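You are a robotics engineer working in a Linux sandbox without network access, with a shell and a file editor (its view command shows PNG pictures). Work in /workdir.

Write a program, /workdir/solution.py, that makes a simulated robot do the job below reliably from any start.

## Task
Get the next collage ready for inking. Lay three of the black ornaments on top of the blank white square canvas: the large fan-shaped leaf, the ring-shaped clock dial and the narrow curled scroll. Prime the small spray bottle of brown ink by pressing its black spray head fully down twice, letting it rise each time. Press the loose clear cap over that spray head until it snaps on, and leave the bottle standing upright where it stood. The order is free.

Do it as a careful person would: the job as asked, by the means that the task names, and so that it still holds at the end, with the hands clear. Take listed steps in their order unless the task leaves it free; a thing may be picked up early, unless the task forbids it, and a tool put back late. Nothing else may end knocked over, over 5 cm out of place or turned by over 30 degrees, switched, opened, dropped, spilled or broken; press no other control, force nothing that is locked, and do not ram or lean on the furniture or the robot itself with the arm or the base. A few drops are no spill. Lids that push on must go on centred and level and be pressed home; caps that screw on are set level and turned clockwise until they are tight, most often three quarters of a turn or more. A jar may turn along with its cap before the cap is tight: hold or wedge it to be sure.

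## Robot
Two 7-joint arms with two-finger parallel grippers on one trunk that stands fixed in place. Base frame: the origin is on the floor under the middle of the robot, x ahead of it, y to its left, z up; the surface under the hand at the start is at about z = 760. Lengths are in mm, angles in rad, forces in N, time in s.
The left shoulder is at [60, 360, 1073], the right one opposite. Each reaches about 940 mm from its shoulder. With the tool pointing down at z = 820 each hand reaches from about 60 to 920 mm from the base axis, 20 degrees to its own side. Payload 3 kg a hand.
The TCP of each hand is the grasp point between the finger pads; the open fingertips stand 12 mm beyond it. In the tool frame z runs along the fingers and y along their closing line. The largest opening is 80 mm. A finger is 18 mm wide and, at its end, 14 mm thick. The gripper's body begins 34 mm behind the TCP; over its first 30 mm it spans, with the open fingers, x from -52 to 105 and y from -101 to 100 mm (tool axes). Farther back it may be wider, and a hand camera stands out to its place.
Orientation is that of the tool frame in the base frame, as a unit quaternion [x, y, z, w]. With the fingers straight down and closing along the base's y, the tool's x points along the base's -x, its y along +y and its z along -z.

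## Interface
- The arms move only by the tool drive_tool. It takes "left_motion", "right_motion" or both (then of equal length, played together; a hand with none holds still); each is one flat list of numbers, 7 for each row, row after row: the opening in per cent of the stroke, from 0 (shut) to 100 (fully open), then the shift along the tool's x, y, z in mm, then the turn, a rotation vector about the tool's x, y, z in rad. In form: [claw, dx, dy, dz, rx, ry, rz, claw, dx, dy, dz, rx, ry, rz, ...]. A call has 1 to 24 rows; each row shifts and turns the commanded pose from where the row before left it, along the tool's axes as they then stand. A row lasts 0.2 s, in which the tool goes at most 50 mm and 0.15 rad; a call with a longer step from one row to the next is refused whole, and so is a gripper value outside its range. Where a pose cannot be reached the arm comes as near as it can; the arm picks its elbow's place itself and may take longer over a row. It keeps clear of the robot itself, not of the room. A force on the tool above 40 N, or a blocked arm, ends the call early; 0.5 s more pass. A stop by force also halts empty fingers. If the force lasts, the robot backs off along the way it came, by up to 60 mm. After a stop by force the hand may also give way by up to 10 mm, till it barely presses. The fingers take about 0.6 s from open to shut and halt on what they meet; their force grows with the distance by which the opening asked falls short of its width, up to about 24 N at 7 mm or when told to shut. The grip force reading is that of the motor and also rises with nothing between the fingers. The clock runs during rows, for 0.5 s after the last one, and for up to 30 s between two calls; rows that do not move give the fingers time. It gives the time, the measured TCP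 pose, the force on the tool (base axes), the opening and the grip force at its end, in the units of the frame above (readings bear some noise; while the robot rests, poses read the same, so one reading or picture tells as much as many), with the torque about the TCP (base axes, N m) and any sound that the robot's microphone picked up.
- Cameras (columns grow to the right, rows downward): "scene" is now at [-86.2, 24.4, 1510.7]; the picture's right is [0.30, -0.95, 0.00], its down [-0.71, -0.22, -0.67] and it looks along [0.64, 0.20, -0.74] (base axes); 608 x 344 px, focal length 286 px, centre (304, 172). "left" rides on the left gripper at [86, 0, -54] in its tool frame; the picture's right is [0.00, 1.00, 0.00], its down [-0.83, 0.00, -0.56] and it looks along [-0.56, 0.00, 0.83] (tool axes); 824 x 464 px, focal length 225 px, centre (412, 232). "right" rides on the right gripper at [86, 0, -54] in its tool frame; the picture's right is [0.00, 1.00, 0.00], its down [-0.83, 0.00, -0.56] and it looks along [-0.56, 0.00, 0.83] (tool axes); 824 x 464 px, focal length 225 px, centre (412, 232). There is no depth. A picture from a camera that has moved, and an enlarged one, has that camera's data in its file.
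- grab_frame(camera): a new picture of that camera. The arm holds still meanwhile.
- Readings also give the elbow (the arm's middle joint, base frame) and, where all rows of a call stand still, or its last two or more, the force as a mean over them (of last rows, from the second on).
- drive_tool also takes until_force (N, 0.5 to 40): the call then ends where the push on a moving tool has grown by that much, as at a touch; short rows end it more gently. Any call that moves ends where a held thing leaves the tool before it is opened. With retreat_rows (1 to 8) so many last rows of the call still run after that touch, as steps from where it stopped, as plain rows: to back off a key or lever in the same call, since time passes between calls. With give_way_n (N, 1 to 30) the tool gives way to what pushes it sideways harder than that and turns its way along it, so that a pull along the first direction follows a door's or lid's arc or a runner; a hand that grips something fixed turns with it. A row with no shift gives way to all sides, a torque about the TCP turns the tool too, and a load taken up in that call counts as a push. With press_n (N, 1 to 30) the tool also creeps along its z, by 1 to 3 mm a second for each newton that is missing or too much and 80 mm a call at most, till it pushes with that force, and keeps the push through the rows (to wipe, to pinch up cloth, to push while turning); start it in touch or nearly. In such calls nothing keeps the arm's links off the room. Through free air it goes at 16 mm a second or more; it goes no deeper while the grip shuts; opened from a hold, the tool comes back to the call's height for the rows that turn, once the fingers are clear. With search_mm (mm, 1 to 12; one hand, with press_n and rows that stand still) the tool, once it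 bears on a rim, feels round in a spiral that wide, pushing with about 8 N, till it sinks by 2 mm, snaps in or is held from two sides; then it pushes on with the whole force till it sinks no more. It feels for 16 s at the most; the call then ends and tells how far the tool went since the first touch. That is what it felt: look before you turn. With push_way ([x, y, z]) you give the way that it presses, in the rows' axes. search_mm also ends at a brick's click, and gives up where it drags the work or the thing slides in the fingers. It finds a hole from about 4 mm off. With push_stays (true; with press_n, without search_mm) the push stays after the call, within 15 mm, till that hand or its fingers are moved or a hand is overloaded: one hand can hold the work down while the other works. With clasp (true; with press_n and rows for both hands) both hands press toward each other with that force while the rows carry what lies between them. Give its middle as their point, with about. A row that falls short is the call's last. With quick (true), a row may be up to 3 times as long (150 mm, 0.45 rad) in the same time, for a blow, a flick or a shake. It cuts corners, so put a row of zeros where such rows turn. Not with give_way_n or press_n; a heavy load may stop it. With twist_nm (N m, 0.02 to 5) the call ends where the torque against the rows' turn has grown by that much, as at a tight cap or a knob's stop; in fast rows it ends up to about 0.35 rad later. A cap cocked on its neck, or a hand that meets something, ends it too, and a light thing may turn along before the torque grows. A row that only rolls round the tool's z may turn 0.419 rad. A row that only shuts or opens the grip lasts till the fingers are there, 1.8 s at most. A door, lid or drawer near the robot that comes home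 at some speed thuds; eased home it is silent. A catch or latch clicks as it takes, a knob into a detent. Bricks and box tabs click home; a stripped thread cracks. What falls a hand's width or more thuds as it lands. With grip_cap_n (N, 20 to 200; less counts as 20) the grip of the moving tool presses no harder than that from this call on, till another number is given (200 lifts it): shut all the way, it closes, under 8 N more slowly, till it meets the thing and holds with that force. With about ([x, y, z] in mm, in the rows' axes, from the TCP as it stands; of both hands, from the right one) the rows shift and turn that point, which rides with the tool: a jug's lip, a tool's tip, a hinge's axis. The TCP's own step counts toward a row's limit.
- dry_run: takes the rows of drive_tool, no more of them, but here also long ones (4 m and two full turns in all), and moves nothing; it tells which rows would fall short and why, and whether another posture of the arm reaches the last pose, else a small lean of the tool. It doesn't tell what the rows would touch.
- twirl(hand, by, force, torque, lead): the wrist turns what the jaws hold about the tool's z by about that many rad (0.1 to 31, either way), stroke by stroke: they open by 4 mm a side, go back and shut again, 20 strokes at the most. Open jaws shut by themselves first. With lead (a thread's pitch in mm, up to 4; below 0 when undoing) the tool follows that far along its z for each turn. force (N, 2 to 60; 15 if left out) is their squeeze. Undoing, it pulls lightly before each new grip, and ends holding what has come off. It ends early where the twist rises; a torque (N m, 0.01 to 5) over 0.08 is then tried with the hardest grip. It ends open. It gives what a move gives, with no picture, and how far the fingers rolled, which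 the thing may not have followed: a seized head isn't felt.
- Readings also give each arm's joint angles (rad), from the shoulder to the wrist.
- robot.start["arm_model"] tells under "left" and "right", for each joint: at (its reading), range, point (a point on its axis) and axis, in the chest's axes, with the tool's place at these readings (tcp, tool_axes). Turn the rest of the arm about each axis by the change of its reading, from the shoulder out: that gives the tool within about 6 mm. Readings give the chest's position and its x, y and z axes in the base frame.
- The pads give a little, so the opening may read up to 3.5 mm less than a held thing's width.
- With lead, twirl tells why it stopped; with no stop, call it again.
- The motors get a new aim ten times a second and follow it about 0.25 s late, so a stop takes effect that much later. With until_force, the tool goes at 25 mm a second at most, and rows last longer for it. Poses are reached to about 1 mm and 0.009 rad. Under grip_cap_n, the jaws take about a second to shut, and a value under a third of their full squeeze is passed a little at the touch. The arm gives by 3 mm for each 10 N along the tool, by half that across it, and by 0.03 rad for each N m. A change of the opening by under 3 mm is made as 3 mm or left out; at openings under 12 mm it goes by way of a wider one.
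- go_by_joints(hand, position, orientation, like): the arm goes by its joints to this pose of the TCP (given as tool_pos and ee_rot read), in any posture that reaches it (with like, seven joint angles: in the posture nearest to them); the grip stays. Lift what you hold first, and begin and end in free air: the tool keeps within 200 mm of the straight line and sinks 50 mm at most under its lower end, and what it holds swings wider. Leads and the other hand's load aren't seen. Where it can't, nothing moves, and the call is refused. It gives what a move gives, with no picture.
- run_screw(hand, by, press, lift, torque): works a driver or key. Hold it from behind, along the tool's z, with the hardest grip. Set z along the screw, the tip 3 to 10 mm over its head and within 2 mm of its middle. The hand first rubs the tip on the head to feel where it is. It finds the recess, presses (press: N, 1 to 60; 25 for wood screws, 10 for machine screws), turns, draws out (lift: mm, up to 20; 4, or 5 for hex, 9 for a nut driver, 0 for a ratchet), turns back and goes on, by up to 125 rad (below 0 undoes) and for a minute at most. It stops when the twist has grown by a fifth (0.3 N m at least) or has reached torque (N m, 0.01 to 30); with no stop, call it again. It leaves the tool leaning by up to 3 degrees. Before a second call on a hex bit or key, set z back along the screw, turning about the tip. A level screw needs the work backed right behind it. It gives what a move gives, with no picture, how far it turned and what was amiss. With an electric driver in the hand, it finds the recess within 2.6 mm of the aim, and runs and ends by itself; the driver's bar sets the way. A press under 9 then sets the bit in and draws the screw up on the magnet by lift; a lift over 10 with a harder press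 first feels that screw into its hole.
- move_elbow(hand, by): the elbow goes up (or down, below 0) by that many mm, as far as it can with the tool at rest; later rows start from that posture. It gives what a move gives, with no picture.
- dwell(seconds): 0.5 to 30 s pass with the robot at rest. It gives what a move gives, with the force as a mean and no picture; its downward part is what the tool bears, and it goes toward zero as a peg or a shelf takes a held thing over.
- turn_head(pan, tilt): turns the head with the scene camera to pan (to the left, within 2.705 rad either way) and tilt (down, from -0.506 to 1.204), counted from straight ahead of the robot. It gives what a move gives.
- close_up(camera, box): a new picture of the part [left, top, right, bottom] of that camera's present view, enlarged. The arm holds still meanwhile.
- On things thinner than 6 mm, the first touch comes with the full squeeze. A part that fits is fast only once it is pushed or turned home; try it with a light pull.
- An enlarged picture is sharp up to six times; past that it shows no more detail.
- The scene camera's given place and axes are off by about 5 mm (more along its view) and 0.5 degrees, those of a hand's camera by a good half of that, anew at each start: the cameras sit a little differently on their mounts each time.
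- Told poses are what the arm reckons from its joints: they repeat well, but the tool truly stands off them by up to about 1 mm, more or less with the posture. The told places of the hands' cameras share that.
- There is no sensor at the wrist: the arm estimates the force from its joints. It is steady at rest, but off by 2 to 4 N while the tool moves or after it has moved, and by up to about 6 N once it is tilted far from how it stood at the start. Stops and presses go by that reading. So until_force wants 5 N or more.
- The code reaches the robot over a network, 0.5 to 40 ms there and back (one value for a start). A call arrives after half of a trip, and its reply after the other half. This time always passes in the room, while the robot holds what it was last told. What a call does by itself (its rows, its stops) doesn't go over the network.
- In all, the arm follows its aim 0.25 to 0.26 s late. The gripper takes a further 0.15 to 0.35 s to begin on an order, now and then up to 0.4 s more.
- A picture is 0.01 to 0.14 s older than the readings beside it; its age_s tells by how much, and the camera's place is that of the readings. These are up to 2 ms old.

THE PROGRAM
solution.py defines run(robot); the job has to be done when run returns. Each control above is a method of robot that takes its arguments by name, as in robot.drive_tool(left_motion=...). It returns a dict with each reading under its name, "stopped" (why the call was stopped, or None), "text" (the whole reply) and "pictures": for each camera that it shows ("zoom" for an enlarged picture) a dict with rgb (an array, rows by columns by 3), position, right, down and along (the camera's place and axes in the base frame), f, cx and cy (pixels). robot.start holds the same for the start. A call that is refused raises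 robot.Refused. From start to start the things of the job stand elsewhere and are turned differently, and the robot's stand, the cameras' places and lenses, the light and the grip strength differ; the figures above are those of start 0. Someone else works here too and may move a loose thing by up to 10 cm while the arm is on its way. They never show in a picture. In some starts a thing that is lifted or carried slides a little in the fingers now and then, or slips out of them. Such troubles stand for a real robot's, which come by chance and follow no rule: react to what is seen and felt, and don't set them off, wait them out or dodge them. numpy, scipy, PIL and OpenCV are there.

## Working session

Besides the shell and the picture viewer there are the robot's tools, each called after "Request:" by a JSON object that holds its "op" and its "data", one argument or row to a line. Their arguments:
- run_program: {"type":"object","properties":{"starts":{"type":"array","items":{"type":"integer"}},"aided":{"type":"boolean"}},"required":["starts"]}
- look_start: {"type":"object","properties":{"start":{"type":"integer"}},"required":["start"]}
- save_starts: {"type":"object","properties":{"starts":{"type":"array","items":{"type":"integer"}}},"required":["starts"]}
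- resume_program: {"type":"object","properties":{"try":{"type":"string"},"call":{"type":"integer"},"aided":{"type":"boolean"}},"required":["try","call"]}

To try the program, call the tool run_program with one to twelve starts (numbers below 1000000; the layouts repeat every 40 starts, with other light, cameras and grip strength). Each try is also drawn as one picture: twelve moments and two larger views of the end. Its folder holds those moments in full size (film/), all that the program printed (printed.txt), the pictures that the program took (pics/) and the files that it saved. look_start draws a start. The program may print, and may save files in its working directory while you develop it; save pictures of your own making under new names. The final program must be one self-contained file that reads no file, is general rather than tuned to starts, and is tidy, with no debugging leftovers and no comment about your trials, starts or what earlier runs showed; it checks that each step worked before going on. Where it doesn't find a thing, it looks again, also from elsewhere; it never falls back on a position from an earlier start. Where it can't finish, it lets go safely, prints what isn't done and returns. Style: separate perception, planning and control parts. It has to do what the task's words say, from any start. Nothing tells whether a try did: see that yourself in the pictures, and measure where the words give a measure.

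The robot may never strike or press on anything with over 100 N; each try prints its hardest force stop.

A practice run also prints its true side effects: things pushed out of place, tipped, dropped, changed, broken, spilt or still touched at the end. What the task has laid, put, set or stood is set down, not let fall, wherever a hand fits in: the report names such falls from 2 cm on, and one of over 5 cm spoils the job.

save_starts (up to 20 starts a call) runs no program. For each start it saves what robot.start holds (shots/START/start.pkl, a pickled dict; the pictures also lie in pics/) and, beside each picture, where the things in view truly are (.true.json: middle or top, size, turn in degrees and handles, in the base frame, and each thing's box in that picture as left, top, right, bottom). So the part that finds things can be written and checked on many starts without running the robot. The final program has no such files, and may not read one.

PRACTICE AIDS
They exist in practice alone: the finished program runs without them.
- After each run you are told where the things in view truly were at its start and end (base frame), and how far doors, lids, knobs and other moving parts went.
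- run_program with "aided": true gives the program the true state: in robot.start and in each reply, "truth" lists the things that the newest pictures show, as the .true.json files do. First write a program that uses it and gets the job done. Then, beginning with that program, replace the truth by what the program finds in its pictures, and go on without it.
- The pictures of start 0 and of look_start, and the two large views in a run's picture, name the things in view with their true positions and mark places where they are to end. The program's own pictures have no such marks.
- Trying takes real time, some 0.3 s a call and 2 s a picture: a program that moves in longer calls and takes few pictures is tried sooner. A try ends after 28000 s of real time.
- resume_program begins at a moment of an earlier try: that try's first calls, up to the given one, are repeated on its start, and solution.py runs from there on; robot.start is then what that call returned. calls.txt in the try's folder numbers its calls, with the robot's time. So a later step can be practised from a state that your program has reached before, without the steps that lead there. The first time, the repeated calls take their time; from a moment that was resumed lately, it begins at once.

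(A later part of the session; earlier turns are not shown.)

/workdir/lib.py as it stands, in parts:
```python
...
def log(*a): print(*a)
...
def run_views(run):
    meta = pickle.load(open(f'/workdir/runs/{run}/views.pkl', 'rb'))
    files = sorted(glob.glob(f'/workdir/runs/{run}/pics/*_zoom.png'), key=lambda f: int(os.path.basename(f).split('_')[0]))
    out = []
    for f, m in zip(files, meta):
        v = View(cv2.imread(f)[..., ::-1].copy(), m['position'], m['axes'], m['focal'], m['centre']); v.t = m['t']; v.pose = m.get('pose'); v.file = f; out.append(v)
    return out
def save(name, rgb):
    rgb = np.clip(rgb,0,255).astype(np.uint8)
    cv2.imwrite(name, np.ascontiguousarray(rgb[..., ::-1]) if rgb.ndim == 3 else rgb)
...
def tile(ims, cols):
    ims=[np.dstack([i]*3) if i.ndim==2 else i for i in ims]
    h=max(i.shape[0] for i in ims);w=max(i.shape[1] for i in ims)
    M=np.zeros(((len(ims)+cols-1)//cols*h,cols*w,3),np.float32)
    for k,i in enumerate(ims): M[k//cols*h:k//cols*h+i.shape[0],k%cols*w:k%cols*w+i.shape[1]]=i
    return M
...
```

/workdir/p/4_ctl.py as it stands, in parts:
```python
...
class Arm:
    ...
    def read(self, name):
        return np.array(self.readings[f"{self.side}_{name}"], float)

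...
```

```bash
cd /workdir; cat p/2_perc.py
```

```text
# ======================================================================
# Perception
# ======================================================================

def grey(rgb):
    return rgb @ np.array([0.3, 0.5, 0.2], np.float32)


def blur(raster, sigma):
    return cv2.GaussianBlur(raster, (0, 0), sigma)


def fit_mount_error(views, spot):
    """How a hand camera really sits on its mount, from several views of one flat, patterned spot.

    Returns its shift and turn, or None if too little is matched.
    """
    patch = Patch.around(spot, 150.0, 0.35)
    sift = cv2.SIFT_create(3000)
    features = []
    for view in views:
        image, seen = view.plan(patch, TABLE_Z)
        mask = cv2.erode(seen.astype(np.uint8), np.ones((15, 15)))
        keys, codes = sift.detectAndCompute(grey(image).astype(np.uint8), mask)
        features.append((patch.to_plan(np.array([key.pt[::-1] for key in keys]).reshape(-1, 2)), codes))
    pairs = []
    for i in range(len(views)):
        for j in range(i):
            (first, first_codes), (second, second_codes) = features[i], features[j]
            if min(len(first), len(second)) < 20:
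                continue
            near = (np.linalg.norm(first[:, None] - second[None], axis=-1) < 20.0).astype(np.uint8)
            matches = cv2.BFMatcher().knnMatch(first_codes, second_codes, k=2, mask=near)
            good = np.array([(m[0].queryIdx, m[0].trainIdx) for m in matches
                             if len(m) == 2 and m[0].distance < 0.6 * m[1].distance]).reshape(-1, 2)
            if len(good) >= 20:
                pairs.append((i, views[i].project(at_height(first[good[:, 0]], TABLE_Z)),
                              j, views[j].project(at_height(second[good[:, 1]], TABLE_Z))))
    if len(pairs) < 4:
        return None

    def gaps(error):
        fixed = [view.corrected(error) for view in views]
        return np.concatenate([fixed[i].on_plane(a, spot[2]) - fixed[j].on_plane(b, spot[2]) for i, a, j, b in pairs])

    spread = np.array([3.0, 3.0, 3.0, 0.005, 0.005, 0.005])
    error = np.zeros(6)
    for scale in (3.0, 0.4):
        error = least_squares(lambda guess: np.concatenate([gaps(guess).ravel(), guess / spread]), error,
                              loss="cauchy", f_scale=scale, x_scale=spread).x
    log('calib', error, len(gaps(error)), np.median(np.linalg.norm(gaps(error), axis=-1)))  #DEV
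    return error if np.median(np.linalg.norm(gaps(error), axis=-1)) < 1.0 else None


def against_white(image, seen):
    """An image in shares of the paper's white. The colour cast is read where the paper is not overexposed."""
    level = grey(image)
    white = max(np.percentile(level[seen], 85), 1.0)
    paper = seen & ndimage.binary_dilation(level > 0.9 * white, iterations=4) & (level > 0.65 * white)
    paper &= (image.max(axis=-1) < 248.0) & (image[..., 0] > 0.85 * image[..., 2])
    cast = np.median(image[paper] / level[paper, None], axis=0) if paper.sum() > 0.003 * seen.sum() else 1.0
    return image / (white * cast)


def black_plastic(image, seen, step):
    """How much each place looks like black plastic, from 0 to 1. Ink is as dark, but browner."""
    shade = against_white(blur(image, max(0.3 / step, 0.7)), seen)
    brown = (shade[..., 0] - shade[..., 2]) / (shade.mean(axis=-1) + 0.05) - 0.08
    dark = np.interp(shade.max(axis=-1), [0.28, 0.5], [1, 0]) * np.interp(brown, [-0.53, -0.3], [0, 1]) * seen
    least_brown = ndimage.minimum_filter(blur(dark * brown, 2.0 / step), int(50 / step))
    return (dark * np.interp(brown - np.clip(least_brown, -0.14, 0.0), [0.05, 0.15], [1, 0])).astype(np.float32)


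def dark_lines(image, seen, step, width):
    """Dark lines as complex numbers of size below 1, whose angle is twice that of the line's normal."""
    level = blur(np.log(grey(image) + 25.0), 0.4 * width / step)
    xx, yy, xy = (cv2.Sobel(level, cv2.CV_32F, dy, dx) / 4 for dx, dy in ((2, 0), (0, 2), (1, 1)))
    bend = (xx - yy + 2j * xy) * (width / step) ** 2
    return bend / (abs(bend) + 0.25) * seen


def circle(radius, count=72):
    return radius * heading(np.linspace(0, 2 * np.pi, count, endpoint=False)).T


def densify(outline, step):
    """Evenly spaced points along a closed outline."""
    closed = np.vstack([outline, outline[:1]])
    run = np.concatenate([[0], np.cumsum(np.linalg.norm(np.diff(closed, axis=0), axis=1))])
    along = np.arange(0, run[-1], step)
    return np.column_stack([np.interp(along, run, closed[:, k]) for k in (0, 1)])


def signed_distance(mask, step):
    """Distance to the edge of a mask in mm, below zero inside it."""
    return step * (ndimage.distance_transform_edt(~mask) - ndimage.distance_transform_edt(mask))


class Shape:
    """A flat ornament: its outline about its centre of mass, and the parts that must all show.

    A part is a set of weighted probes on the ornament and just off it.
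    """

    def __init__(self, name, outline, thickness, least, rings=()):
        self.name, self.thickness, self.least, self.round = name, thickness, least, bool(rings)
        self.outline = np.array(outline, float)
        self.rim = densify(self.outline, 1.0)
        self.parts = [self.ring_probes(radius) for radius in rings] or [self.outline_probes()]

    @staticmethod
    def weighted(*groups):
        return (np.vstack([points for points, _ in groups]),
                np.concatenate([np.full(len(points), share / len(points)) for points, share in groups]))

    def ring_probes(self, radius):
        probes, weights = self.weighted((circle(radius), 0.6), (circle(radius - 2.4), -0.2), (circle(radius + 2.4), -0.2))
        return probes, weights * np.exp(-2j * np.arctan2(probes[:, 1], probes[:, 0]))

    def outline_probes(self):
        patch = Patch.around((0, 0), 48.0, 0.25)
        depth = signed_distance(patch.fill(self.outline), patch.step)[::4, ::4]
        points = patch.points()[::4, ::4]
        return self.weighted((points[abs(depth + 1.2) < 0.5], 0.65), (points[abs(depth - 1.4) < 0.5], -1.0),
                             (points[::3, ::3][depth[::3, ::3] < -2.0], 0.35))

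    def variants(self):
        """The ways it may show in a plan: turned, face down or, for a ring, tipped."""
        if self.round:
            return [np.eye(2)] + [turn2(a) @ np.diag([squash, 1.0]) @ turn2(-a)
                                  for squash in (1.07, 0.93, 0.86, 0.79, 0.72) for a in np.arange(12) * np.pi / 12]
        return [turn2(a) @ np.diag([1.0, side]) for side in (1, -1) for a in np.arange(60) * np.pi / 30]

    def evidence(self, view, patch, z):
        """The map of a view that the probes are weighed on."""
        image, seen = view.plan(patch, z)
        if seen.sum() < 400:
            return np.zeros(patch.shape, np.float32)
        if not self.round:
            return black_plastic(image, seen, patch.step)
        no_darker_than_plastic = np.maximum(image, 0.3 * np.percentile(grey(image)[seen], 70))
        return dark_lines(no_darker_than_plastic, seen, patch.step, 2.4)


LEAF = Shape("leaf", [
    (-33.3, 2), (-28, -11.5), (-22, -12.5), (-14.5, -7), (-12.5, 8), (-10, -11), (-6.8, -15), (-7, -23.5),
    (-0.5, -26), (2.5, -32.5), (5, -36), (6, -39), (9.5, -40.5), (13, -38.5), (12, -34), (13.5, -31),
    (17.5, -30), (19.5, -27.5), (19.5, -21), (17, -18.5), (18, -13), (9.5, 2), (22.5, -10.5), (33, -10.5),
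    (35, -3), (31, 9), (15.5, 15.5), (-3.5, 27), (-9.5, 29), (-14.5, 30), (-20, 29.5), (-27.5, 19.5),
    (-29, 10)], thickness=5.0, least=0.55)
SCROLL = Shape("scroll", [
    (-30.5, 13.5), (-30, 11), (-27, 9.5), (-25, 12), (-25, 14.5), (-21.5, 15.5), (-19, 12.5), (-14, 7),
    (-17.5, 1), (-19, 4), (-21.5, 4), (-23.5, 1), (-22, -2), (-20, -3.5), (-12.5, -3.5), (-10.5, -4.5),
    (-8.5, -7.5), (-5.5, -9), (-2.5, -13), (1, -14), (3.5, -17), (7, -18), (10.5, -17.5), (14, -14),
    (13, -8), (16, -7), (20, -9), (23, -9), (25.5, -7.5), (29.5, -1), (28, 1.5), (25.5, 1), (23.5, 3),
    (17, 3.5), (15.5, 2), (13.5, -2), (13.5, 3), (10.5, 7), (7, 8), (3.5, 6), (0.5, 5.5), (-3.5, 11),
    (-14.5, 17.5), (-20, 18.5), (-23.5, 18)], thickness=4.0, least=0.55)
DIAL = Shape("dial", circle(28.8), thickness=3.0, least=0.3, rings=(19.2, 27.5))
SHAPES = (DIAL, LEAF, SCROLL)


class Ornament:
    """A shape as it lies: centre, turn in the plan (face down, it is mirrored), tip and how well it matched."""

    def __init__(self, shape, centre, spin, tip=(0.0, 0.0), match=0.0):
        self.shape, self.centre, self.spin = shape, np.array(centre, float), np.array(spin)
        self.tip, self.match, self.covered = np.array(tip, float), match, None

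    def place(self, points):
        return self.centre + at_height(points @ self.spin.T, 0.0) @ turn([*self.tip, 0.0]).T

    @property
    def rim(self):
        return self.place(self.shape.rim)

    def nudged(self, by):
        return Ornament(self.shape, self.centre + by[:3], turn2(by[3]) @ self.spin, self.tip + by[4:6], self.match)


def correlate(raster, step, probes, weights):
    """The real part of the weighted sum over the probes, for each place that they may be centred on."""
    half = int(abs(probes).max() / step) + 2
    kernel = np.zeros((2 * half + 1, 2 * half + 1), np.complex64)
    cells = probes / step + half
    base = np.floor(cells).astype(int)
    for corner in ((0, 0), (0, 1), (1, 0), (1, 1)):
        np.add.at(kernel, tuple((base + corner).T), weights * np.prod(1 - abs(cells - base - corner), axis=1))

    def run_filter(part):
        return cv2.filter2D(part(raster).astype(np.float32), -1, part(kernel).copy(), borderType=cv2.BORDER_CONSTANT)

    return run_filter(np.real) - run_filter(np.imag) if np.iscomplexobj(raster) else run_filter(np.real)


def peaks(score, patch, apart, count):
    """The highest local maxima of a map, as (score, cell)."""
    top = (score == ndimage.maximum_filter(score, int(2 * apart / patch.step) | 1)) & (score > 0.01)
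    cells = sorted(map(tuple, np.argwhere(top)), key=lambda cell: -score[cell])
    return [(float(score[cell]), cell) for cell in cells[:count]]


def match_shape(shape, raster, patch, every, count):
    """The best places of a shape in its map of evidence, as (score, centre, variant)."""
    raster = ndimage.gaussian_filter(raster, 0.3 * every)[::every, ::every]
    variants = shape.variants()
    best, which = np.full(raster.shape, -1.0, np.float32), np.zeros(raster.shape, int)
    for k, variant in enumerate(variants):
        score = np.min([correlate(raster, every * patch.step, probes @ variant.T, weights)
                        for probes, weights in shape.parts], axis=0)
        which[score > best] = k
        best = np.maximum(best, score)
    return [(score, patch.to_plan(every * np.array(cell)), variants[which[cell]])
            for score, cell in peaks(best, patch, 15.0 / every, count)]


def footprint(view, z, step):
    """The part of the work area that a view covers on the level plane z."""
    height, width = view.rgb.shape[:2]
    corners = view.on_plane([(0, 0), (width, 0), (0, height), (width, height)], z)
    low = np.clip(corners.min(axis=0), *WORK_AREA)
    return Patch(low, np.maximum(np.clip(corners.max(axis=0), *WORK_AREA), low + 30.0), step)


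def search_ornament(shape, view):
    """Likely places of an ornament in a wide view, as (score, centre)."""
    z = TABLE_Z + 3.0
    patch = footprint(view, z, 0.6)
    return [(score, at_height(centre, z))
            for score, centre, _ in match_shape(shape, shape.evidence(view, patch, z), patch, 2, 4)]


class Evidence:
    """How well poses of a shape agree with some close views of one place."""

    def __init__(self, shape, views, near, half):
        self.shape, self.views, self.z = shape, views, near[2]
        self.patch = Patch.around(near, half, 0.3)
        self.sharp = [shape.evidence(view, self.patch, self.z) for view in views]
        self.soft = [ndimage.gaussian_filter(raster, 2.0) for raster in self.sharp]
        self.spatial = len(views) > 1 or shape.round        # whether the views tell height and tip

    def agreement(self, ornament, rasters, combine=np.mean):
        return combine([(self.patch.sample(raster, view.slide_to(ornament.place(probes), self.z)) @ weights).real
                        for view, raster in zip(self.views, rasters) for probes, weights in self.shape.parts])

    def refine(self, *guesses):
        """The pose that agrees best, near the best of the guesses."""
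        ornament = max(guesses, key=lambda guess: self.agreement(guess, self.soft))
        free = [True, True, self.spatial, not self.shape.round, self.spatial, self.spatial]
        steps = np.diag([1.0, 1.0, 1.5, 0.04, 0.06, 0.06])[free]
        options = dict(initial_simplex=np.eye(len(steps) + 1, len(steps)), xatol=0.03, fatol=1e-4)
        for rasters in (self.soft, self.sharp):
            fit = minimize(lambda u: -self.agreement(ornament.nudged(u @ steps), rasters), np.zeros(len(steps)),
                           method="Nelder-Mead", options=options)
            ornament = ornament.nudged(fit.x @ steps)
        ornament.match = self.agreement(ornament, self.sharp[:1], np.min)
        ornament.covered = covered_spot(ornament, self.views[0])
        return ornament


def locate_ornament(shape, views, near, half):
    """The pose of an ornament in space from close views, of which the first looks straight down on it."""
    evidence = Evidence(shape, views, near, half)
    found = match_shape(shape, evidence.sharp[0], evidence.patch, 3, 1)
    if not found:
        return None
    _, centre, variant = found[0]
    heights, tips = [near[2]], [(0.0, 0.0)]
    if evidence.spatial:
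        heights = TABLE_Z + np.arange(1, 48, 2.5)
        if shape.round:
            tips += [size * heading(a) for size in (0.12, 0.24, 0.36, 0.48) for a in np.arange(12) * np.pi / 6]
    return evidence.refine(*[Ornament(shape, at_height(views[0].slide_to(at_height(centre, near[2]), z), z),
                                      np.eye(2) if shape.round else variant, tip) for z in heights for tip in tips])


def locate_held_ring(shape, view, pose):
    """The pose of a ring that the fingers of a hand in this pose hold across its middle."""
    guesses = [Ornament(shape, pose.point + depth * pose.axes[:, 2], np.eye(2), pose.lean + tip * pose.axes[:2, 1])
               for depth in np.arange(-4.0, TIP) for tip in np.arange(-0.5, 0.51, 0.05)]
    return Evidence(shape, [view], pose.point + 6.0 * pose.axes[:, 2], 70.0).refine(*guesses)


def covered_spot(ornament, view):
    """Where the rim of a ring passes under something pale, or None if it lies in the open."""
    if not ornament.shape.round:
        return None
    level = blur(grey(view.rgb.astype(np.float32)), 1.0)
    band = ornament.place(np.array([0.85, 0.88, 0.91, 0.94, 0.97, 1.0])[:, None, None] * ornament.shape.outline)
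    rows_columns = np.moveaxis(view.project(band)[..., ::-1], -1, 0) - 0.5
    darkest = ndimage.map_coordinates(level, rows_columns, order=1).min(axis=0) / np.percentile(level, 85)
    pale = ndimage.minimum_filter1d(darkest, 4, mode="wrap") > 0.65
    log('  covered', ndimage.minimum_filter1d(darkest, 4, mode="wrap").max())  #DEV
    return band[-2][pale].mean(axis=0) if pale.any() else None


def merge(candidates, apart=25.0):
    """Candidates (score, place), the best first, without those that lie next to a better one."""
    kept = []
    for score, place in sorted(candidates, key=lambda candidate: -candidate[0]):
        if all(np.linalg.norm(place - other) > apart for _, other in kept):
            kept.append((score, place))
    return kept


def edges(image, seen, step, sigma, faint):
    """Edges as complex numbers (x + iy) of size below 1 that point to the brighter side."""
    level = blur(np.log(grey(image) + 10.0), sigma / step)
    slope = (cv2.Sobel(level, cv2.CV_32F, 0, 1) + 1j * cv2.Sobel(level, cv2.CV_32F, 1, 0)) / (8 * step)
    return slope / (abs(slope) + faint) * seen


def locate_disc(view, near, radius, half):
    """Centre, radius and match of a dark disc at the height of near, from a view straight down on it."""
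    patch = Patch.around(near, half + radius + 3.0, 0.2)
    field = edges(*view.plan(patch, near[2]), patch.step, 0.3, 0.08)
    unit = circle(1.0)
    weights = (unit[:, 0] - 1j * unit[:, 1]) / len(unit)
    _, cell, size = max((*peaks(correlate(field, patch.step, size * unit, weights) + 1.0, patch, 5.0, 1)[0], size)
                        for size in radius + np.array([-0.5, 0.0, 0.5]))
    start = np.array([*patch.to_plan(cell), size])
    fit = minimize(lambda u: -(patch.sample(field, u[:2] + u[2] * unit) @ weights).real, start, method="Nelder-Mead",
                   options=dict(initial_simplex=start + 0.3 * np.eye(4, 3), xatol=0.01, fatol=1e-5))
    return at_height(fit.x[:2], near[2]), fit.x[2], -fit.fun


class Panel:
    """A pale rectangle: the centre of its top and the turn of its sides. Its kinds give HALF, TOP and TURNS."""

    def __init__(self, centre, angle, match=0.0):
        self.centre, self.angle, self.match = at_height(centre, self.TOP), angle, match

    @classmethod
    def probes(cls, angle):
        rim = densify(square(np.zeros(3), cls.HALF)[:, :2], 3.0)
        inward = -np.sign(rim) * (abs(rim) > cls.HALF - 0.01)
        return rim @ turn2(angle).T, (inward @ turn2(angle).T @ [1, -1j]) / len(rim)

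    @property
    def rim(self):
        return self.centre[:2] + self.probes(self.angle)[0]

    def margin(self, points):
        """How far points lie inside its edge."""
        return (self.HALF - abs((points[..., :2] - self.centre[:2]) @ turn2(self.angle))).min(axis=-1)


class Canvas(Panel):
    HALF, TOP, TURNS = np.array([75.0, 75.0]), TABLE_Z + 17.0, np.radians(np.arange(0, 90, 2))


class Sheet(Panel):
    """The scrap paper that the ornaments lie on. bare holds places on it where nothing lies."""

    HALF, TOP, TURNS = np.array([148.5, 105.0]), TABLE_Z + 1.0, np.radians(np.arange(0, 180, 1.5))
    bare = ()


def match_panel(kind, views, patch, count):
    """The best places of a kind of panel in these views."""
    plans = [view.plan(patch, kind.TOP) for view in views]
    field = sum(edges(image, seen, patch.step, 1.5, 0.02) for image, seen in plans)
    field = field / np.maximum(sum(seen.astype(int) for _, seen in plans), 1)
    scores = np.array([correlate(field, patch.step, *kind.probes(angle)) for angle in kind.TURNS])
    return [kind(patch.to_plan(cell), kind.TURNS[scores.argmax(axis=0)[cell]], score)
            for score, cell in peaks(scores.max(axis=0), patch, 60.0, count)]


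def search_panel(kind, views):
    return [(panel.match, panel.centre) for panel in match_panel(kind, views, Patch(*WORK_AREA, 1.5), 3)]


def locate_panel(kind, view, near):
    found = match_panel(kind, [view], Patch.around(near, 220.0, 1.0), 1)
    return found[0] if found else None


def bare_paper(view, sheet):
    """Places on a sheet with nothing but white paper for a fingertip's width around."""
    patch = Patch.around(sheet.centre, 185.0, 2.0)
    image, seen = view.plan(patch, Sheet.TOP)
    inside, level = seen & (sheet.margin(patch.points()) > 0.0), grey(image)
    white = inside & (level > 0.72 * np.percentile(level[inside], 75))
    return patch.points()[::3, ::3][signed_distance(white, patch.step)[::3, ::3] < -12.0]


def canvas_shows(view, canvas):
    """How well the part of the canvas's edge that is in view shows where it is expected, from 0 to 1."""
    patch = Patch.around(canvas.centre, 120.0, 1.0)
    field = edges(*view.plan(patch, Canvas.TOP), patch.step, 1.5, 0.02)
    probes, weights = Canvas.probes(canvas.angle)
    share = view.sees(at_height(canvas.centre[:2] + probes, Canvas.TOP)).mean()
    near = np.linalg.norm(patch.points() - canvas.centre[:2], axis=-1) < 4.0
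    return correlate(field, patch.step, probes, weights)[near].max() / max(share, 0.3)


def is_blank(view, canvas, outline, held):
    """Whether nothing dark shows on the canvas within an outline, but for the thing that is held over it."""
    patch = Patch.around(canvas.centre, 110.0, 0.5)
    image, seen = view.plan(patch, Canvas.TOP)
    seen &= canvas.margin(patch.points()) > 2.0
    seen &= ndimage.distance_transform_edt(~patch.fill(hull(view.slide_to(held, Canvas.TOP)))) * patch.step > 12.0
    level = blur(grey(image), 1.0)
    log('  blank', np.sum(seen & patch.fill(hull(outline))) / 4, np.sum(seen & patch.fill(hull(outline)) & (level < 0.45 * np.median(level[seen]))) / 4)  #DEV
    return np.sum(seen & patch.fill(hull(outline)) & (level < 0.45 * np.median(level[seen]))) * patch.step ** 2 < 8.0


def against_clutter(field, patch, radius, order, floor):
    """How well a field of edges (order 1) or lines (order 2) follows a circle, against the clutter around it."""
    clutter = np.sqrt(blur(abs(field).astype(np.float32) ** 2, 12.0 / patch.step)) + floor
    unit = circle(1.0, 48)
    return np.maximum(correlate(field, patch.step, radius * unit, (unit @ [1, -1j]) ** order / len(unit)), 0) / clutter


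def roundness(view, patch, z, radius):
    """How well the edge of a dark level disc shows at each place."""
    return against_clutter(edges(*view.plan(patch, z), patch.step, 0.9, 0.5), patch, radius, 1, 0.003)


def colour_share(view, patch, z, test, radius):
    """The share of the plan round each place, at the height z, whose colour passes a test."""
    image, seen = view.plan(patch, z)
    shade = blur(image, 0.8 / patch.step) / max(np.percentile(view.rgb.max(axis=-1), 75), 1.0)
    return blur((test(*np.moveaxis(shade, -1, 0)) & seen).astype(np.float32), radius / patch.step)


def is_black(red, green, blue):
    return (np.maximum(red, blue) < 0.45) & (abs(red - green) < 0.07)


def is_brown(red, green, blue):
    return (red > 1.35 * green) & (red > 1.45 * blue) & (red > 0.2)


def brown_ink(view, patch):
    """How plainly brown ink shows below the collar of a bottle that stands at each place, from 0 to 1."""
    shares = [colour_share(view, patch, TABLE_Z + height, is_brown, 8.0) for height in (5, 20, 35, 50)]
    return np.minimum(np.mean(shares, axis=0) / 0.08, 1.0)


def search_bottle(view):
    """Likely places of the bottle: a round black collar and head over brown ink."""
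    patch = footprint(view, COLLAR_Z, 0.8)
    black = np.min([colour_share(view, patch, z, is_black, 4.0) for z in (COLLAR_Z, COLLAR_Z + 14.0)], axis=0)
    shape = roundness(view, patch, COLLAR_Z, COLLAR_RADIUS) + roundness(view, patch, HEAD_Z - 1.0, HEAD_RADIUS)
    score = black * shape * (0.2 + 0.8 * brown_ink(view, patch))
    return [(value, at_height(patch.to_plan(cell), COLLAR_Z)) for value, cell in peaks(score, patch, 20.0, 3)]


def search_cap(view):
    """Likely places of the clear cap: round edges and a thin dark rim, with the table showing through."""
    patch = footprint(view, CAP_TOP_Z, 0.7)
    image, seen = view.plan(patch, CAP_TOP_Z)
    shape = roundness(view, patch, CAP_TOP_Z, CAP_RADIUS) + roundness(view, patch, TABLE_Z + 1.0, CAP_RADIUS)
    rim = against_clutter(dark_lines(image, seen, patch.step, 2.2), patch, CAP_RADIUS - 0.6, 2, 0.01)
    level = grey(image)
    darkest = ndimage.minimum_filter(blur(level, 1.5), int(2 * CAP_RADIUS / patch.step))
    clear = np.interp(darkest / np.maximum(blur(level, 30.0), 1.0), [0.3, 0.6], [0.3, 1.0])
    return [(score, at_height(patch.to_plan(cell), CAP_TOP_Z))
            for score, cell in peaks(clear * np.sqrt(shape * rim), patch, 15.0, 3)]


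def locate_band(view, near, radii, sign, spread):
    """Centre and match of a level ring, pale (sign 1) or dark (-1), from the arc of it that faces the camera."""
    patch = Patch.around(near, radii[1] + 6.0, 0.1)
    field = edges(*view.plan(patch, near[2]), patch.step, 0.15, 0.15)
    toward = view.position - near
    unit = heading(np.arctan2(toward[1], toward[0]) + np.linspace(-spread, spread, 60)).T
    probes = np.vstack([radius * unit for radius in radii])
    weights = np.concatenate([way * sign * (unit @ [1, -1j]) for way in (1, -1)]) / len(probes)
    score = correlate(field, patch.step, probes, weights) * (np.linalg.norm(patch.points() - near[:2], axis=-1) < 4.5)
    start = patch.to_plan(np.unravel_index(score.argmax(), score.shape))
    fit = minimize(lambda centre: -(patch.sample(field, centre + probes) @ weights).real, start, method="Nelder-Mead",
                   options=dict(initial_simplex=start + 0.1 * np.eye(3, 2), xatol=0.005, fatol=1e-6))
    return at_height(fit.x, near[2]), -fit.fun


def locate_mouth(view, near):
    """The mouth of the held cap, which shows pale against the black pump."""
    return locate_band(view, near, (10.5, 11.58), 1, 1.05)


def locate_seat(view, near):
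    """The dark ring round the spigot that the cap comes to sit on."""
    return locate_band(view, at_height(near, SPIGOT_Z - SPIGOT_LENGTH), (10.3, 12.9), -1, 1.3)
```

```bash
cd /workdir; cat t_shift.py; cat lib.py; cat lg.sh xb.sh; ls runs | tail -20; grep -n "doubted" runs/04*/log.txt runs/03[2-9]*/log.txt
```

```text
import lib,re,sys
from lib import *
nums=lambda l:[float(x) for x in re.findall(r'-?\d+\.?\d*',l)]
rows=[]
for d in sorted(glob.glob(sys.argv[1] if len(sys.argv)>1 else 'runs/0[34]*_start*')):
    if not os.path.exists(d+'/views.pkl'): continue
    M=pickle.load(open(d+'/views.pkl','rb')); L=open(d+'/log.txt').read().split('\n')
    st={}
    for i,l in enumerate(L):
        w=l.split()
        if len(w)<2: continue
        if w[1]=='pick': st=dict(name=w[2],side=w[3],n=nums(l))
        elif w[1]=='again' and st: st['again']=nums(l)
        elif w[1]=='touch' and st: st['touch']=nums(l)
        elif w[1]=='lifted' and st: st['lifted']=nums(l)
        elif w[1]=='hold' and st: st={}
        elif '[truth]' in l and st.get('lifted') and st['name'] in l:
            n=nums(l); a=np.array(n[1:4]); b=np.array(n[4:7]); tilt=n[7] if len(n)>7 else 0
            p=st['n']; pose=Pose.pitched(np.array([p[1]+st['again'][1]+st['touch'][1],p[2]+st['again'][2]+st['touch'][2],st['touch'][3]+tip_depth(p[5])+0.3]),p[4],p[5])
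            m=min(M,key=lambda m:abs(m['t']-n[0]))
            if b[2]>820 and m.get('pose'):
                sh=m['pose'][2].T@(b-m['pose'][1])-pose.axes.T@(a-pose.point)
                rows.append((st['name'],os.path.basename(d),p[6],p[5],st['lifted'][1],st['lifted'][2],n[0]-st['lifted'][0],sh,tilt,st['touch'][3]))
            st={}
for r in sorted(rows,key=lambda r:(r[0],r[2],r[1].split('start')[1].zfill(3))):
    if np.linalg.norm(r[7][[0,2]])>2.2 or r[8]>6: print(r[0],r[1],'w',r[2],'pitch',r[3],'held',r[4],r[5],'N dt',r[6],'shift',r[7].round(1),'tilt',r[8],'tip',r[9])
from collections import Counter
print(Counter((r[0],r[2]) for r in rows))
for n in ('dial','leaf','scroll'): print(n,np.median([r[7] for r in rows if r[0]==n],axis=0))
import glob, pickle, json, os, sys
import numpy as np, cv2
G = {}
src = ''.join(open(f).read() for f in sorted(glob.glob('/workdir/p/[1-5]_*.py')))
exec(compile(src, 'p', 'exec'), globals())
def log(*a): print(*a)
def true(*a): return ''
def pic(path):
    j = json.load(open(path.replace('.png', '.json')))
    return j, cv2.imread(path)[..., ::-1].copy()
def run_views(run):
    meta = pickle.load(open(f'/workdir/runs/{run}/views.pkl', 'rb'))
    files = sorted(glob.glob(f'/workdir/runs/{run}/pics/*_zoom.png'), key=lambda f: int(os.path.basename(f).split('_')[0]))
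    out = []
    for f, m in zip(files, meta):
        v = View(cv2.imread(f)[..., ::-1].copy(), m['position'], m['axes'], m['focal'], m['centre']); v.t = m['t']; v.pose = m.get('pose'); v.file = f; out.append(v)
    return out
def save(name, rgb):
    rgb = np.clip(rgb,0,255).astype(np.uint8)
    cv2.imwrite(name, np.ascontiguousarray(rgb[..., ::-1]) if rgb.ndim == 3 else rgb)
def gam(im, g=0.5): return 255 * (np.clip(im,0,255) / 255.) ** g
def tile(ims, cols):
    ims=[np.dstack([i]*3) if i.ndim==2 else i for i in ims]
    h=max(i.shape[0] for i in ims);w=max(i.shape[1] for i in ims)
    M=np.zeros(((len(ims)+cols-1)//cols*h,cols*w,3),np.float32)
    for k,i in enumerate(ims): M[k//cols*h:k//cols*h+i.shape[0],k%cols*w:k%cols*w+i.shape[1]]=i
    return M
np.set_printoptions(precision=2, suppress=True, legacy='1.25')
def mount_of(run, index):
    v = run_views(run)[index]
    j = json.load(open(v.file.replace('.png', '.json')))
    raw = View.from_picture(dict(j, rgb=v.rgb)) if 'right' in j else None
    return np.concatenate([raw.axes.T @ (v.position - raw.position), Rotation.from_matrix(raw.axes.T @ v.axes).as_rotvec()])
RUNS = sorted(glob.glob('/workdir/runs/00[78]_start*/data.pkl'))
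def tag(p): return p.split('start')[1].split('/')[0]
def loadc(p):
    D = pickle.load(open(p, 'rb')); C = pickle.load(open('/workdir/calib.pkl', 'rb')); t = tag(p)
    mk = lambda d, s: View(d['rgb'], d['position'], d['axes'], d['focal'], d['centre']).corrected(C[t, s])
    D['survey'] = [mk(v, s) for s, v in D['survey']]
    D['close'] = {n: [mk(v, s) for v in l] for n, (s, l) in D['close'].items()}
    return D
def show(cs, c): return ' '.join(f"{s:.2f}{'*%.0f' % np.linalg.norm(x[:2]-c[:2]) if np.linalg.norm(x[:2]-c[:2]) < 15 else '(%.0f,%.0f)' % tuple(x[:2])}" for s, x in cs[:4])
#!/bin/bash
# lg.sh [grep pattern] [lines] [cols]: logs of the last run call
cd /workdir; n=$(ls -d runs/* | tail -1 | cut -d_ -f1)
for d in ${n}_start*; do echo == $d $(tail -1 $d/log.txt | cut -c1-40) $(cat $d/printed.txt | tail -3); grep "${1:-TROUBLE\|!!.*reach\|!!.*left the\|!!.*thud\|!!.*limit\| hold \| slid \| pressed\|head touch\|doubted}" $d/log.txt | cut -c1-${3:-130} | head -${2:-40}; done
#!/bin/bash
cd /workdir; cat p/[1-5]_*.py p/9_dev.py x/head.py x/$1.py > solution.py; python -m py_compile solution.py
040_start12
040_start45
040_start50
040_start54
040_start55
040_start57
040_start58
040_start91
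040_start92
041_start91
042_start11
042_start131
042_start132
042_start171
042_start172
042_start50
042_start91
042_start92
043_start131
044_start131
runs/040_start54/log.txt:78:294 canvas doubted
runs/040_start91/log.txt:75:326 canvas doubted
runs/042_start132/log.txt:90:359 canvas doubted
runs/042_start171/log.txt:133:463 canvas doubted
runs/042_start50/log.txt:81:299 canvas doubted
runs/032_start0/log.txt:94:350 canvas doubted
runs/034_start11/log.txt:87:336 canvas doubted
runs/034_start13/log.txt:102:352 canvas doubted
runs/034_start41/log.txt:80:295 canvas doubted
runs/034_start42/log.txt:82:306 canvas doubted
runs/034_start44/log.txt:92:326 canvas doubted
runs/034_start56/log.txt:91:402 canvas doubted
```

```bash
cd /workdir; sed -n 66,125p runs/042_start50/log.txt | cut -c1-190; ls runs/042_start50
```

```text
277 glance leaf ((680.14 77.63 762.42) 0.76)
281 ornament leaf ((680.13 77.70 762.62) (0.50 0.48) 0.76) (true (682 72 764) -90 0)
281   lies -14.38 0.01 -313.80 26.56
281 pick leaf left (680.94 77.99 772.41) 5.06 0.00 62.68 117.69
286 again (0.29 0.42 0) 0.78 0.76
290 touch (0.67 -0.92) 762.00 0.30
291   pinch 64.28 63.50 1.00 762.30 -2.30
292   pinch 61.08 62.90 16.20 762.40 -0.20
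293   pinch 57.88 62.90 16.90 762.40 -0.20
294   pinch 54.68 62.60 30.90 762.50 -0.30
296 lifted 62.60 31.10
296 place (386.93 220.05 789.30) 5.06 (0 0) 77.63 264.17
299    [truth] acanthus leaf ornament (682 72 764) -> (385 219 868) 0
299   shows 0.64
299   blank 2885.50 160.00
299 canvas doubted
301    !! left (370.50 252.70 1005.60) stopped in row 5 (left hand): the held thing left the tool; the commanded pose is now the measured one (heard: thud)
301 TROUBLE lay the left arm was stopped: stopped in row 5 (left hand): the held thing left the tool; the commanded pose is now the measured one
304    [truth] acanthus leaf ornament (385 219 868) -> (317 275 779) 0
304 canvas ((368 258.50 777) 70 0.76) (true (369 258 768) -109 0)
307 glance leaf ((320.46 271.56 763) 0.44)
311 ornament leaf ((320.93 272.06 777.71) (-0.90 1.47) 0.74) (true (317 275 779) 128 0)
313   covered 0.27
313 glance dial ((414.35 279.33 778.58) 0.81)
318   covered 0.26
318 ornament dial ((414.37 279.35 777.61) (-0.40 0.27) 0.81) (true (415 279 778) -104 0)
320 glance leaf ((321.15 271.86 777.71) 0.82)
325 ornament leaf ((321.09 271.79 777.83) (1.03 -0.07) 0.82) (true (317 275 779) 128 0)
325 pick leaf left (321.16 270.74 788.05) -0.56 0.05 62.68 11.55
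329 again (-0.21 0.16 0) 0.86 0.82
332 touch (-0.15 -0.70) 777.67 0.50
334   pinch 64.28 64.70 0.00 778.00 0.30
335   pinch 61.08 62.60 17.40 778.00 0.40
336   pinch 57.88 62.60 17.30 778.00 0.40
337   pinch 54.68 62.60 31.40 778.00 0.30
338 lifted 62.60 31.60
338 place (325.44 229.29 789.73) 5.24 (0.04 0.03) 29.49 279.11
341    [truth] acanthus leaf ornament (317 275 779) -> (324 235 869) 0
341   shows 0.73
341   blank 2078.50 0.00
345 down (0.26 -0.69 2.77) 0.60 62.60
352    [truth] acanthus leaf ornament (324 235 869) -> (325 234 779) 0
352 canvas ((369 258.50 777) 70 0.83) (true (369 258 768) -109 0)
355 glance leaf ((325.96 230.04 779) 0.85)
359 ornament leaf ((326.26 230.07 777.66) (0.15 0.40) 0.86) (true (325 234 779) 100 0)
361   covered 0.27
361 glance dial ((414.43 279.53 778.77) 0.81)
365   covered 0.28
365 ornament dial ((414.30 279.39 777.62) (-0.61 -0.12) 0.80) (true (415 279 778) -104 0)
365   lies 0.66 0.01 10.49 41.42
365   lies -14.69 0.07 -355.14 209.99
370 glance scroll ((700.09 -7 762.31) 0.84)
374 ornament scroll ((700.22 -6.93 762.81) (-1.68 2.25) 0.84) (true (700 -8 763) -90 0)
374   lies -14.19 0.05 -355.02 209.92
374 pick scroll left (699.52 -8.84 773.20) 5.93 0.00 24.39 62.15
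382 again (-0.42 -0.08 0) 0.82 0.84
386 touch (1.01 -0.28) 762.10 2.60
388   pinch 25.99 24.90 1.90 762.00 1.80
389   pinch 22.79 24.10 18.70 762.10 1.80
390   pinch 19.59 24.10 19.10 762.10 1.80
calls.txt
film
film.png
log.txt
pics
printed.txt
solution.py
views.pkl
```

```bash
cd /workdir; grep -n "left the tool" runs/0[2-4]*/log.txt | cut -c1-170; python t_shift.py 'runs/0[34]*_start*' 2>&1 | tail -32
```

```text
runs/022_start1/log.txt:47:244    !! left (609.50 204.70 778.10) stopped in row 1 (left hand): the held thing left the tool; the commanded pose is now the measured one ()
runs/022_start1/log.txt:48:250 TROUBLE lay the left arm was stopped: stopped in row 1 (left hand): the held thing left the tool; the commanded pose is now the measured on
runs/022_start1/log.txt:56:269    !! left (608.70 206.40 774.40) stopped in row 2 (left hand): the held thing left the tool; the commanded pose is now the measured one ()
runs/022_start2/log.txt:53:274    !! left (605.90 66.10 774.10) stopped in row 2 (left hand): the held thing left the tool; the commanded pose is now the measured one ()
runs/030_start11/log.txt:90:352    !! left (779.80 50.90 775.30) stopped in row 2 (left hand): the held thing left the tool; the commanded pose is now the measured one ()
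runs/030_start52/log.txt:60:289    !! left (776.40 209.70 774.90) stopped in row 2 (left hand): the held thing left the tool; the commanded pose is now the measured one (
runs/030_start52/log.txt:74:327    !! left (446.30 115.40 831.60) stopped in row 12 (left hand): the held thing left the tool; the commanded pose is now the measured one 
runs/030_start52/log.txt:75:328 TROUBLE lay the left arm was stopped: stopped in row 12 (left hand): the held thing left the tool; the commanded pose is now the measured 
runs/032_start3/log.txt:51:249    !! left (635 -34.70 778.50) stopped in row 1 (left hand): the held thing left the tool; the commanded pose is now the measured one ()
runs/032_start7/log.txt:51:249    !! left (592.70 251.70 778.70) stopped in row 1 (left hand): the held thing left the tool; the commanded pose is now the measured one ()
runs/033_start10/log.txt:50:257    !! left (611.70 88 774.20) stopped in row 2 (left hand): the held thing left the tool; the commanded pose is now the measured one ()
runs/033_start13/log.txt:147:479    !! left (315.60 363.30 790.90) stopped in row 2 (left hand): the held thing left the tool; the commanded pose is now the measured one 
runs/033_start17/log.txt:53:253    !! left (613.20 0.10 778.20) stopped in row 1 (left hand): the held thing left the tool; the commanded pose is now the measured one ()
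runs/033_start17/log.txt:93:344    !! left (466.40 120.50 830.50) stopped in row 9 (left hand): the held thing left the tool; the commanded pose is now the measured one (
runs/033_start18/log.txt:52:261    !! left (571.10 51.10 773.80) stopped in row 2 (left hand): the held thing left the tool; the commanded pose is now the measured one ()
runs/034_start11/log.txt:51:257    !! left (779 50.20 775.30) stopped in row 2 (left hand): the held thing left the tool; the commanded pose is now the measured one ()
runs/034_start11/log.txt:175:626    !! left (704.70 -43.70 779.60) stopped in row 1 (left hand): the held thing left the tool; the commanded pose is now the measured one 
runs/034_start42/log.txt:53:257    !! left (606.80 64.90 777.80) stopped in row 1 (left hand): the held thing left the tool; the commanded pose is now the measured one ()
runs/034_start42/log.txt:78:304    !! left (398.50 16.40 909.90) stopped in row 12 (left hand): the held thing left the tool; the commanded pose is now the measured one (
runs/036_start11/log.txt:4:422    !! left (697.60 -56 778.70) stopped in row 2 (left hand): the held thing left the tool; the commanded pose is now the measured one ()
runs/038_start11/log.txt:55:265    !! right (201.10 -679 1101.80) stopped in row 1 (left hand): the held thing left the tool; the commanded pose is now the measured one (
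runs/038_start11/log.txt:56:269 TROUBLE lay the right arm was stopped: stopped in row 1 (left hand): the held thing left the tool; the commanded pose is now the measured 
runs/038_start45/log.txt:76:287    !! left (335.90 36.50 792) stopped in row 6 (left hand): the held thing left the tool; the commanded pose is now the measured one ()
runs/038_start45/log.txt:77:287 TROUBLE lay the left arm was stopped: stopped in row 6 (left hand): the held thing left the tool; the commanded pose is now the measured o
runs/038_start45/log.txt:78:288    !! left (335.50 35.80 795.40) stopped in row 1 (left hand): the held thing left the tool; the commanded pose is now the measured one ()
runs/040_start54/log.txt:81:299    !! left (446.70 249.70 935.90) stopped in row 7 (left hand): the held thing left the tool; the commanded pose is now the measured one (
runs/040_start54/log.txt:82:299 TROUBLE lay the left arm was stopped: stopped in row 7 (left hand): the held thing left the tool; the commanded pose is now the measured o
runs/040_start54/log.txt:102:342    !! left (375.50 341.60 869.30) stopped in row 18 (left hand): the held thing left the tool; the commanded pose is now the measured one
runs/040_start57/log.txt:51:252    !! left (612.50 0 774.10) stopped in row 2 (left hand): the held thing left the tool; the commanded pose is now the measured one ()
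runs/040_start58/log.txt:54:259    !! left (459.30 114 854.10) stopped in row 5 (left hand): the held thing left the tool; the commanded pose is now the measured one ()
runs/040_start58/log.txt:55:259 TROUBLE lay the left arm was stopped: stopped in row 5 (left hand): the held thing left the tool; the commanded pose is now the measured o
runs/040_start58/log.txt:75:296    !! left (347 176.20 880) stopped in row 8 (left hand): the held thing left the tool; the commanded pose is now the measured one ()
runs/040_start58/log.txt:76:296 TROUBLE lay the left arm was stopped: stopped in row 8 (left hand): the held thing left the tool; the commanded pose is now the measured o
runs/040_start92/log.txt:69:288    !! left (772.90 189.20 774.70) stopped in row 2 (left hand): the held thing left the tool; the commanded pose is now the measured one (
runs/042_start11/log.txt:69:294    !! left (779.20 50.30 775.60) stopped in row 2 (left hand): the held thing left the tool; the commanded pose is now the measured one ()
runs/042_start171/log.txt:72:306    !! left (778.70 52.10 774.90) stopped in row 2 (left hand): the held thing left the tool; the commanded pose is now the measured one (
runs/042_start172/log.txt:54:263    !! right (199.50 -678.80 1103.20) stopped in row 1 (left hand): the held thing left the tool; the commanded pose is now the measured o
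runs/042_start50/log.txt:51:249    !! left (611.40 88.40 779.20) stopped in row 1 (left hand): the held thing left the tool; the commanded pose is now the measured one ()
runs/042_start50/log.txt:82:301    !! left (370.50 252.70 1005.60) stopped in row 5 (left hand): the held thing left the tool; the commanded pose is now the measured one 
runs/042_start50/log.txt:83:301 TROUBLE lay the left arm was stopped: stopped in row 5 (left hand): the held thing left the tool; the commanded pose is now the measured o
runs/042_start91/log.txt:60:287    !! right (580.20 -127.60 879.30) stopped in row 2 (left hand): the held thing left the tool; the commanded pose is now the measured one
runs/042_start91/log.txt:61:297 TROUBLE lay the right arm was stopped: stopped in row 2 (left hand): the held thing left the tool; the commanded pose is now the measured 
runs/042_start91/log.txt:75:335    !! left (782.80 54.30 776.70) stopped in row 1 (left hand): the held thing left the tool; the commanded pose is now the measured one ()
runs/042_start92/log.txt:67:310    !! left (380.40 184.50 810.10) stopped in row 3 (left hand): the held thing left the tool; the commanded pose is now the measured one (
runs/042_start92/log.txt:68:310 TROUBLE lay the left arm was stopped: stopped in row 3 (left hand): the held thing left the tool; the commanded pose is now the measured o
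dial 034_start41 w 57.58 pitch 0.0 held 56.3 22.5 N dt 3.0 shift [-2.2  0.5 -0.6] tilt 0.0 tip 761.9
dial 038_start49 w 57.58 pitch 0.0 held 56.3 29.6 N dt 3.0 shift [ 5.1 -0.3 -1.1] tilt 1.0 tip 761.3
leaf 040_start92 w 47.88 pitch 0.0 held 44.7 25.4 N dt 2.0 shift [-2.2 -1.3 -0.3] tilt 5.0 tip 761.5
leaf 034_start13 w 62.68 pitch -0.1 held 62.5 29.6 N dt 7.0 shift [4.5 1.1 0.6] tilt 1.0 tip 761.76
leaf 034_start41 w 62.68 pitch 0.0 held 62.6 22.6 N dt 5.0 shift [ 4.  -1.5  1. ] tilt 0.0 tip 762.2
leaf 034_start42 w 62.68 pitch 0.0 held 62.6 19.4 N dt 5.0 shift [ 3.6 -0.1  0.4] tilt 0.0 tip 762.2
leaf 040_start45 w 62.68 pitch 0.0 held 62.6 19.3 N dt 5.0 shift [-2.4 -0.5 -0.1] tilt 0.0 tip 761.9
leaf 038_start49 w 62.68 pitch 0.0 held 62.4 29.1 N dt 4.0 shift [-2.5 -0.5  0.2] tilt 0.0 tip 761.5
leaf 042_start50 w 62.68 pitch 0.0 held 62.6 31.1 N dt 3.0 shift [ 3.9 -1.1  0.1] tilt 0.0 tip 762.0
leaf 038_start53 w 62.68 pitch 0.0 held 62.7 19.1 N dt 7.0 shift [-0.4  0.5 -0.3] tilt 7.0 tip 762.0
leaf 040_start54 w 62.68 pitch 0.0 held 62.7 19.4 N dt 4.0 shift [5.  0.5 0.8] tilt 0.0 tip 762.1
leaf 042_start132 w 62.68 pitch 0.0 held 62.5 22.3 N dt 4.0 shift [ 3.1  0.8 -1. ] tilt 0.0 tip 763.4
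scroll 038_start48 w 24.39 pitch 0.0 held 23.9 22.8 N dt 4.0 shift [-2.3 -1.8 -0.5] tilt 0.0 tip 761.9
scroll 042_start50 w 24.39 pitch 0.0 held 24.1 18.6 N dt 4.0 shift [-2.1  0.2 -0.8] tilt 0.0 tip 762.1
scroll 038_start51 w 24.39 pitch 0.0 held 23.2 20.8 N dt 5.0 shift [-1.7 -1.8 -0.1] tilt 7.0 tip 760.8
scroll 038_start53 w 24.39 pitch 0.0 held 23.6 34.1 N dt 4.0 shift [ 0.6 -0.2  0.2] tilt 7.0 tip 762.0
scroll 040_start57 w 24.39 pitch 0.0 held 23.2 25.4 N dt 4.0 shift [-2.3 -0.9 -0.1] tilt 0.0 tip 762.0
scroll 040_start91 w 24.39 pitch 0.0 held 24.0 22.9 N dt 4.0 shift [ 0.3  2.3 -0.2] tilt 7.0 tip 761.9
scroll 042_start91 w 24.39 pitch 0.0 held 23.9 22.5 N dt 4.0 shift [-1.8 -1.1  0. ] tilt 7.0 tip 761.7
scroll 042_start131 w 24.39 pitch 0.0 held 24.1 22.8 N dt 5.0 shift [-2.  -2.6 -0.6] tilt 7.0 tip 761.9
scroll 042_start132 w 24.39 pitch 0.0 held 23.7 36.4 N dt 4.0 shift [-4.9 -1.4 -1.1] tilt 0.0 tip 763.4
scroll 034_start11 w 61.57 pitch -0.1 held 60.0 36.5 N dt 6.0 shift [-3.2 -1.7 -0.7] tilt 0.0 tip 762.76
Counter({('leaf', 62.68): 31, ('scroll', 24.39): 29, ('dial', 57.58): 21, ('scroll', 61.57): 2, ('leaf', 47.88): 2})
dial [ 0.08  0.24 -0.19]
leaf [-0.48 -0.07  0.1 ]
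scroll [-1.11 -0.95 -0.5 ]
```

```bash
cd /workdir; cat > t9.py <<'EOF'
from lib import *
import re
ims=[]
for run in ['042_start50','042_start132','040_start54','038_start49']:
    V=run_views(run); L=open(f'runs/{run}/log.txt').read().split('\n')
    ts=[float(l.split()[0]) for l in L if ' shows ' in l][:3]
    for t in ts:
        v=min(V,key=lambda v:abs(v.t-t)); ims.append(cv2.resize(v.rgb,None,fx=0.55,fy=0.55,interpolation=cv2.INTER_AREA))
save('v/a.png',tile(ims,3))
EOF
python t9.py
```

```text
(no output)
```

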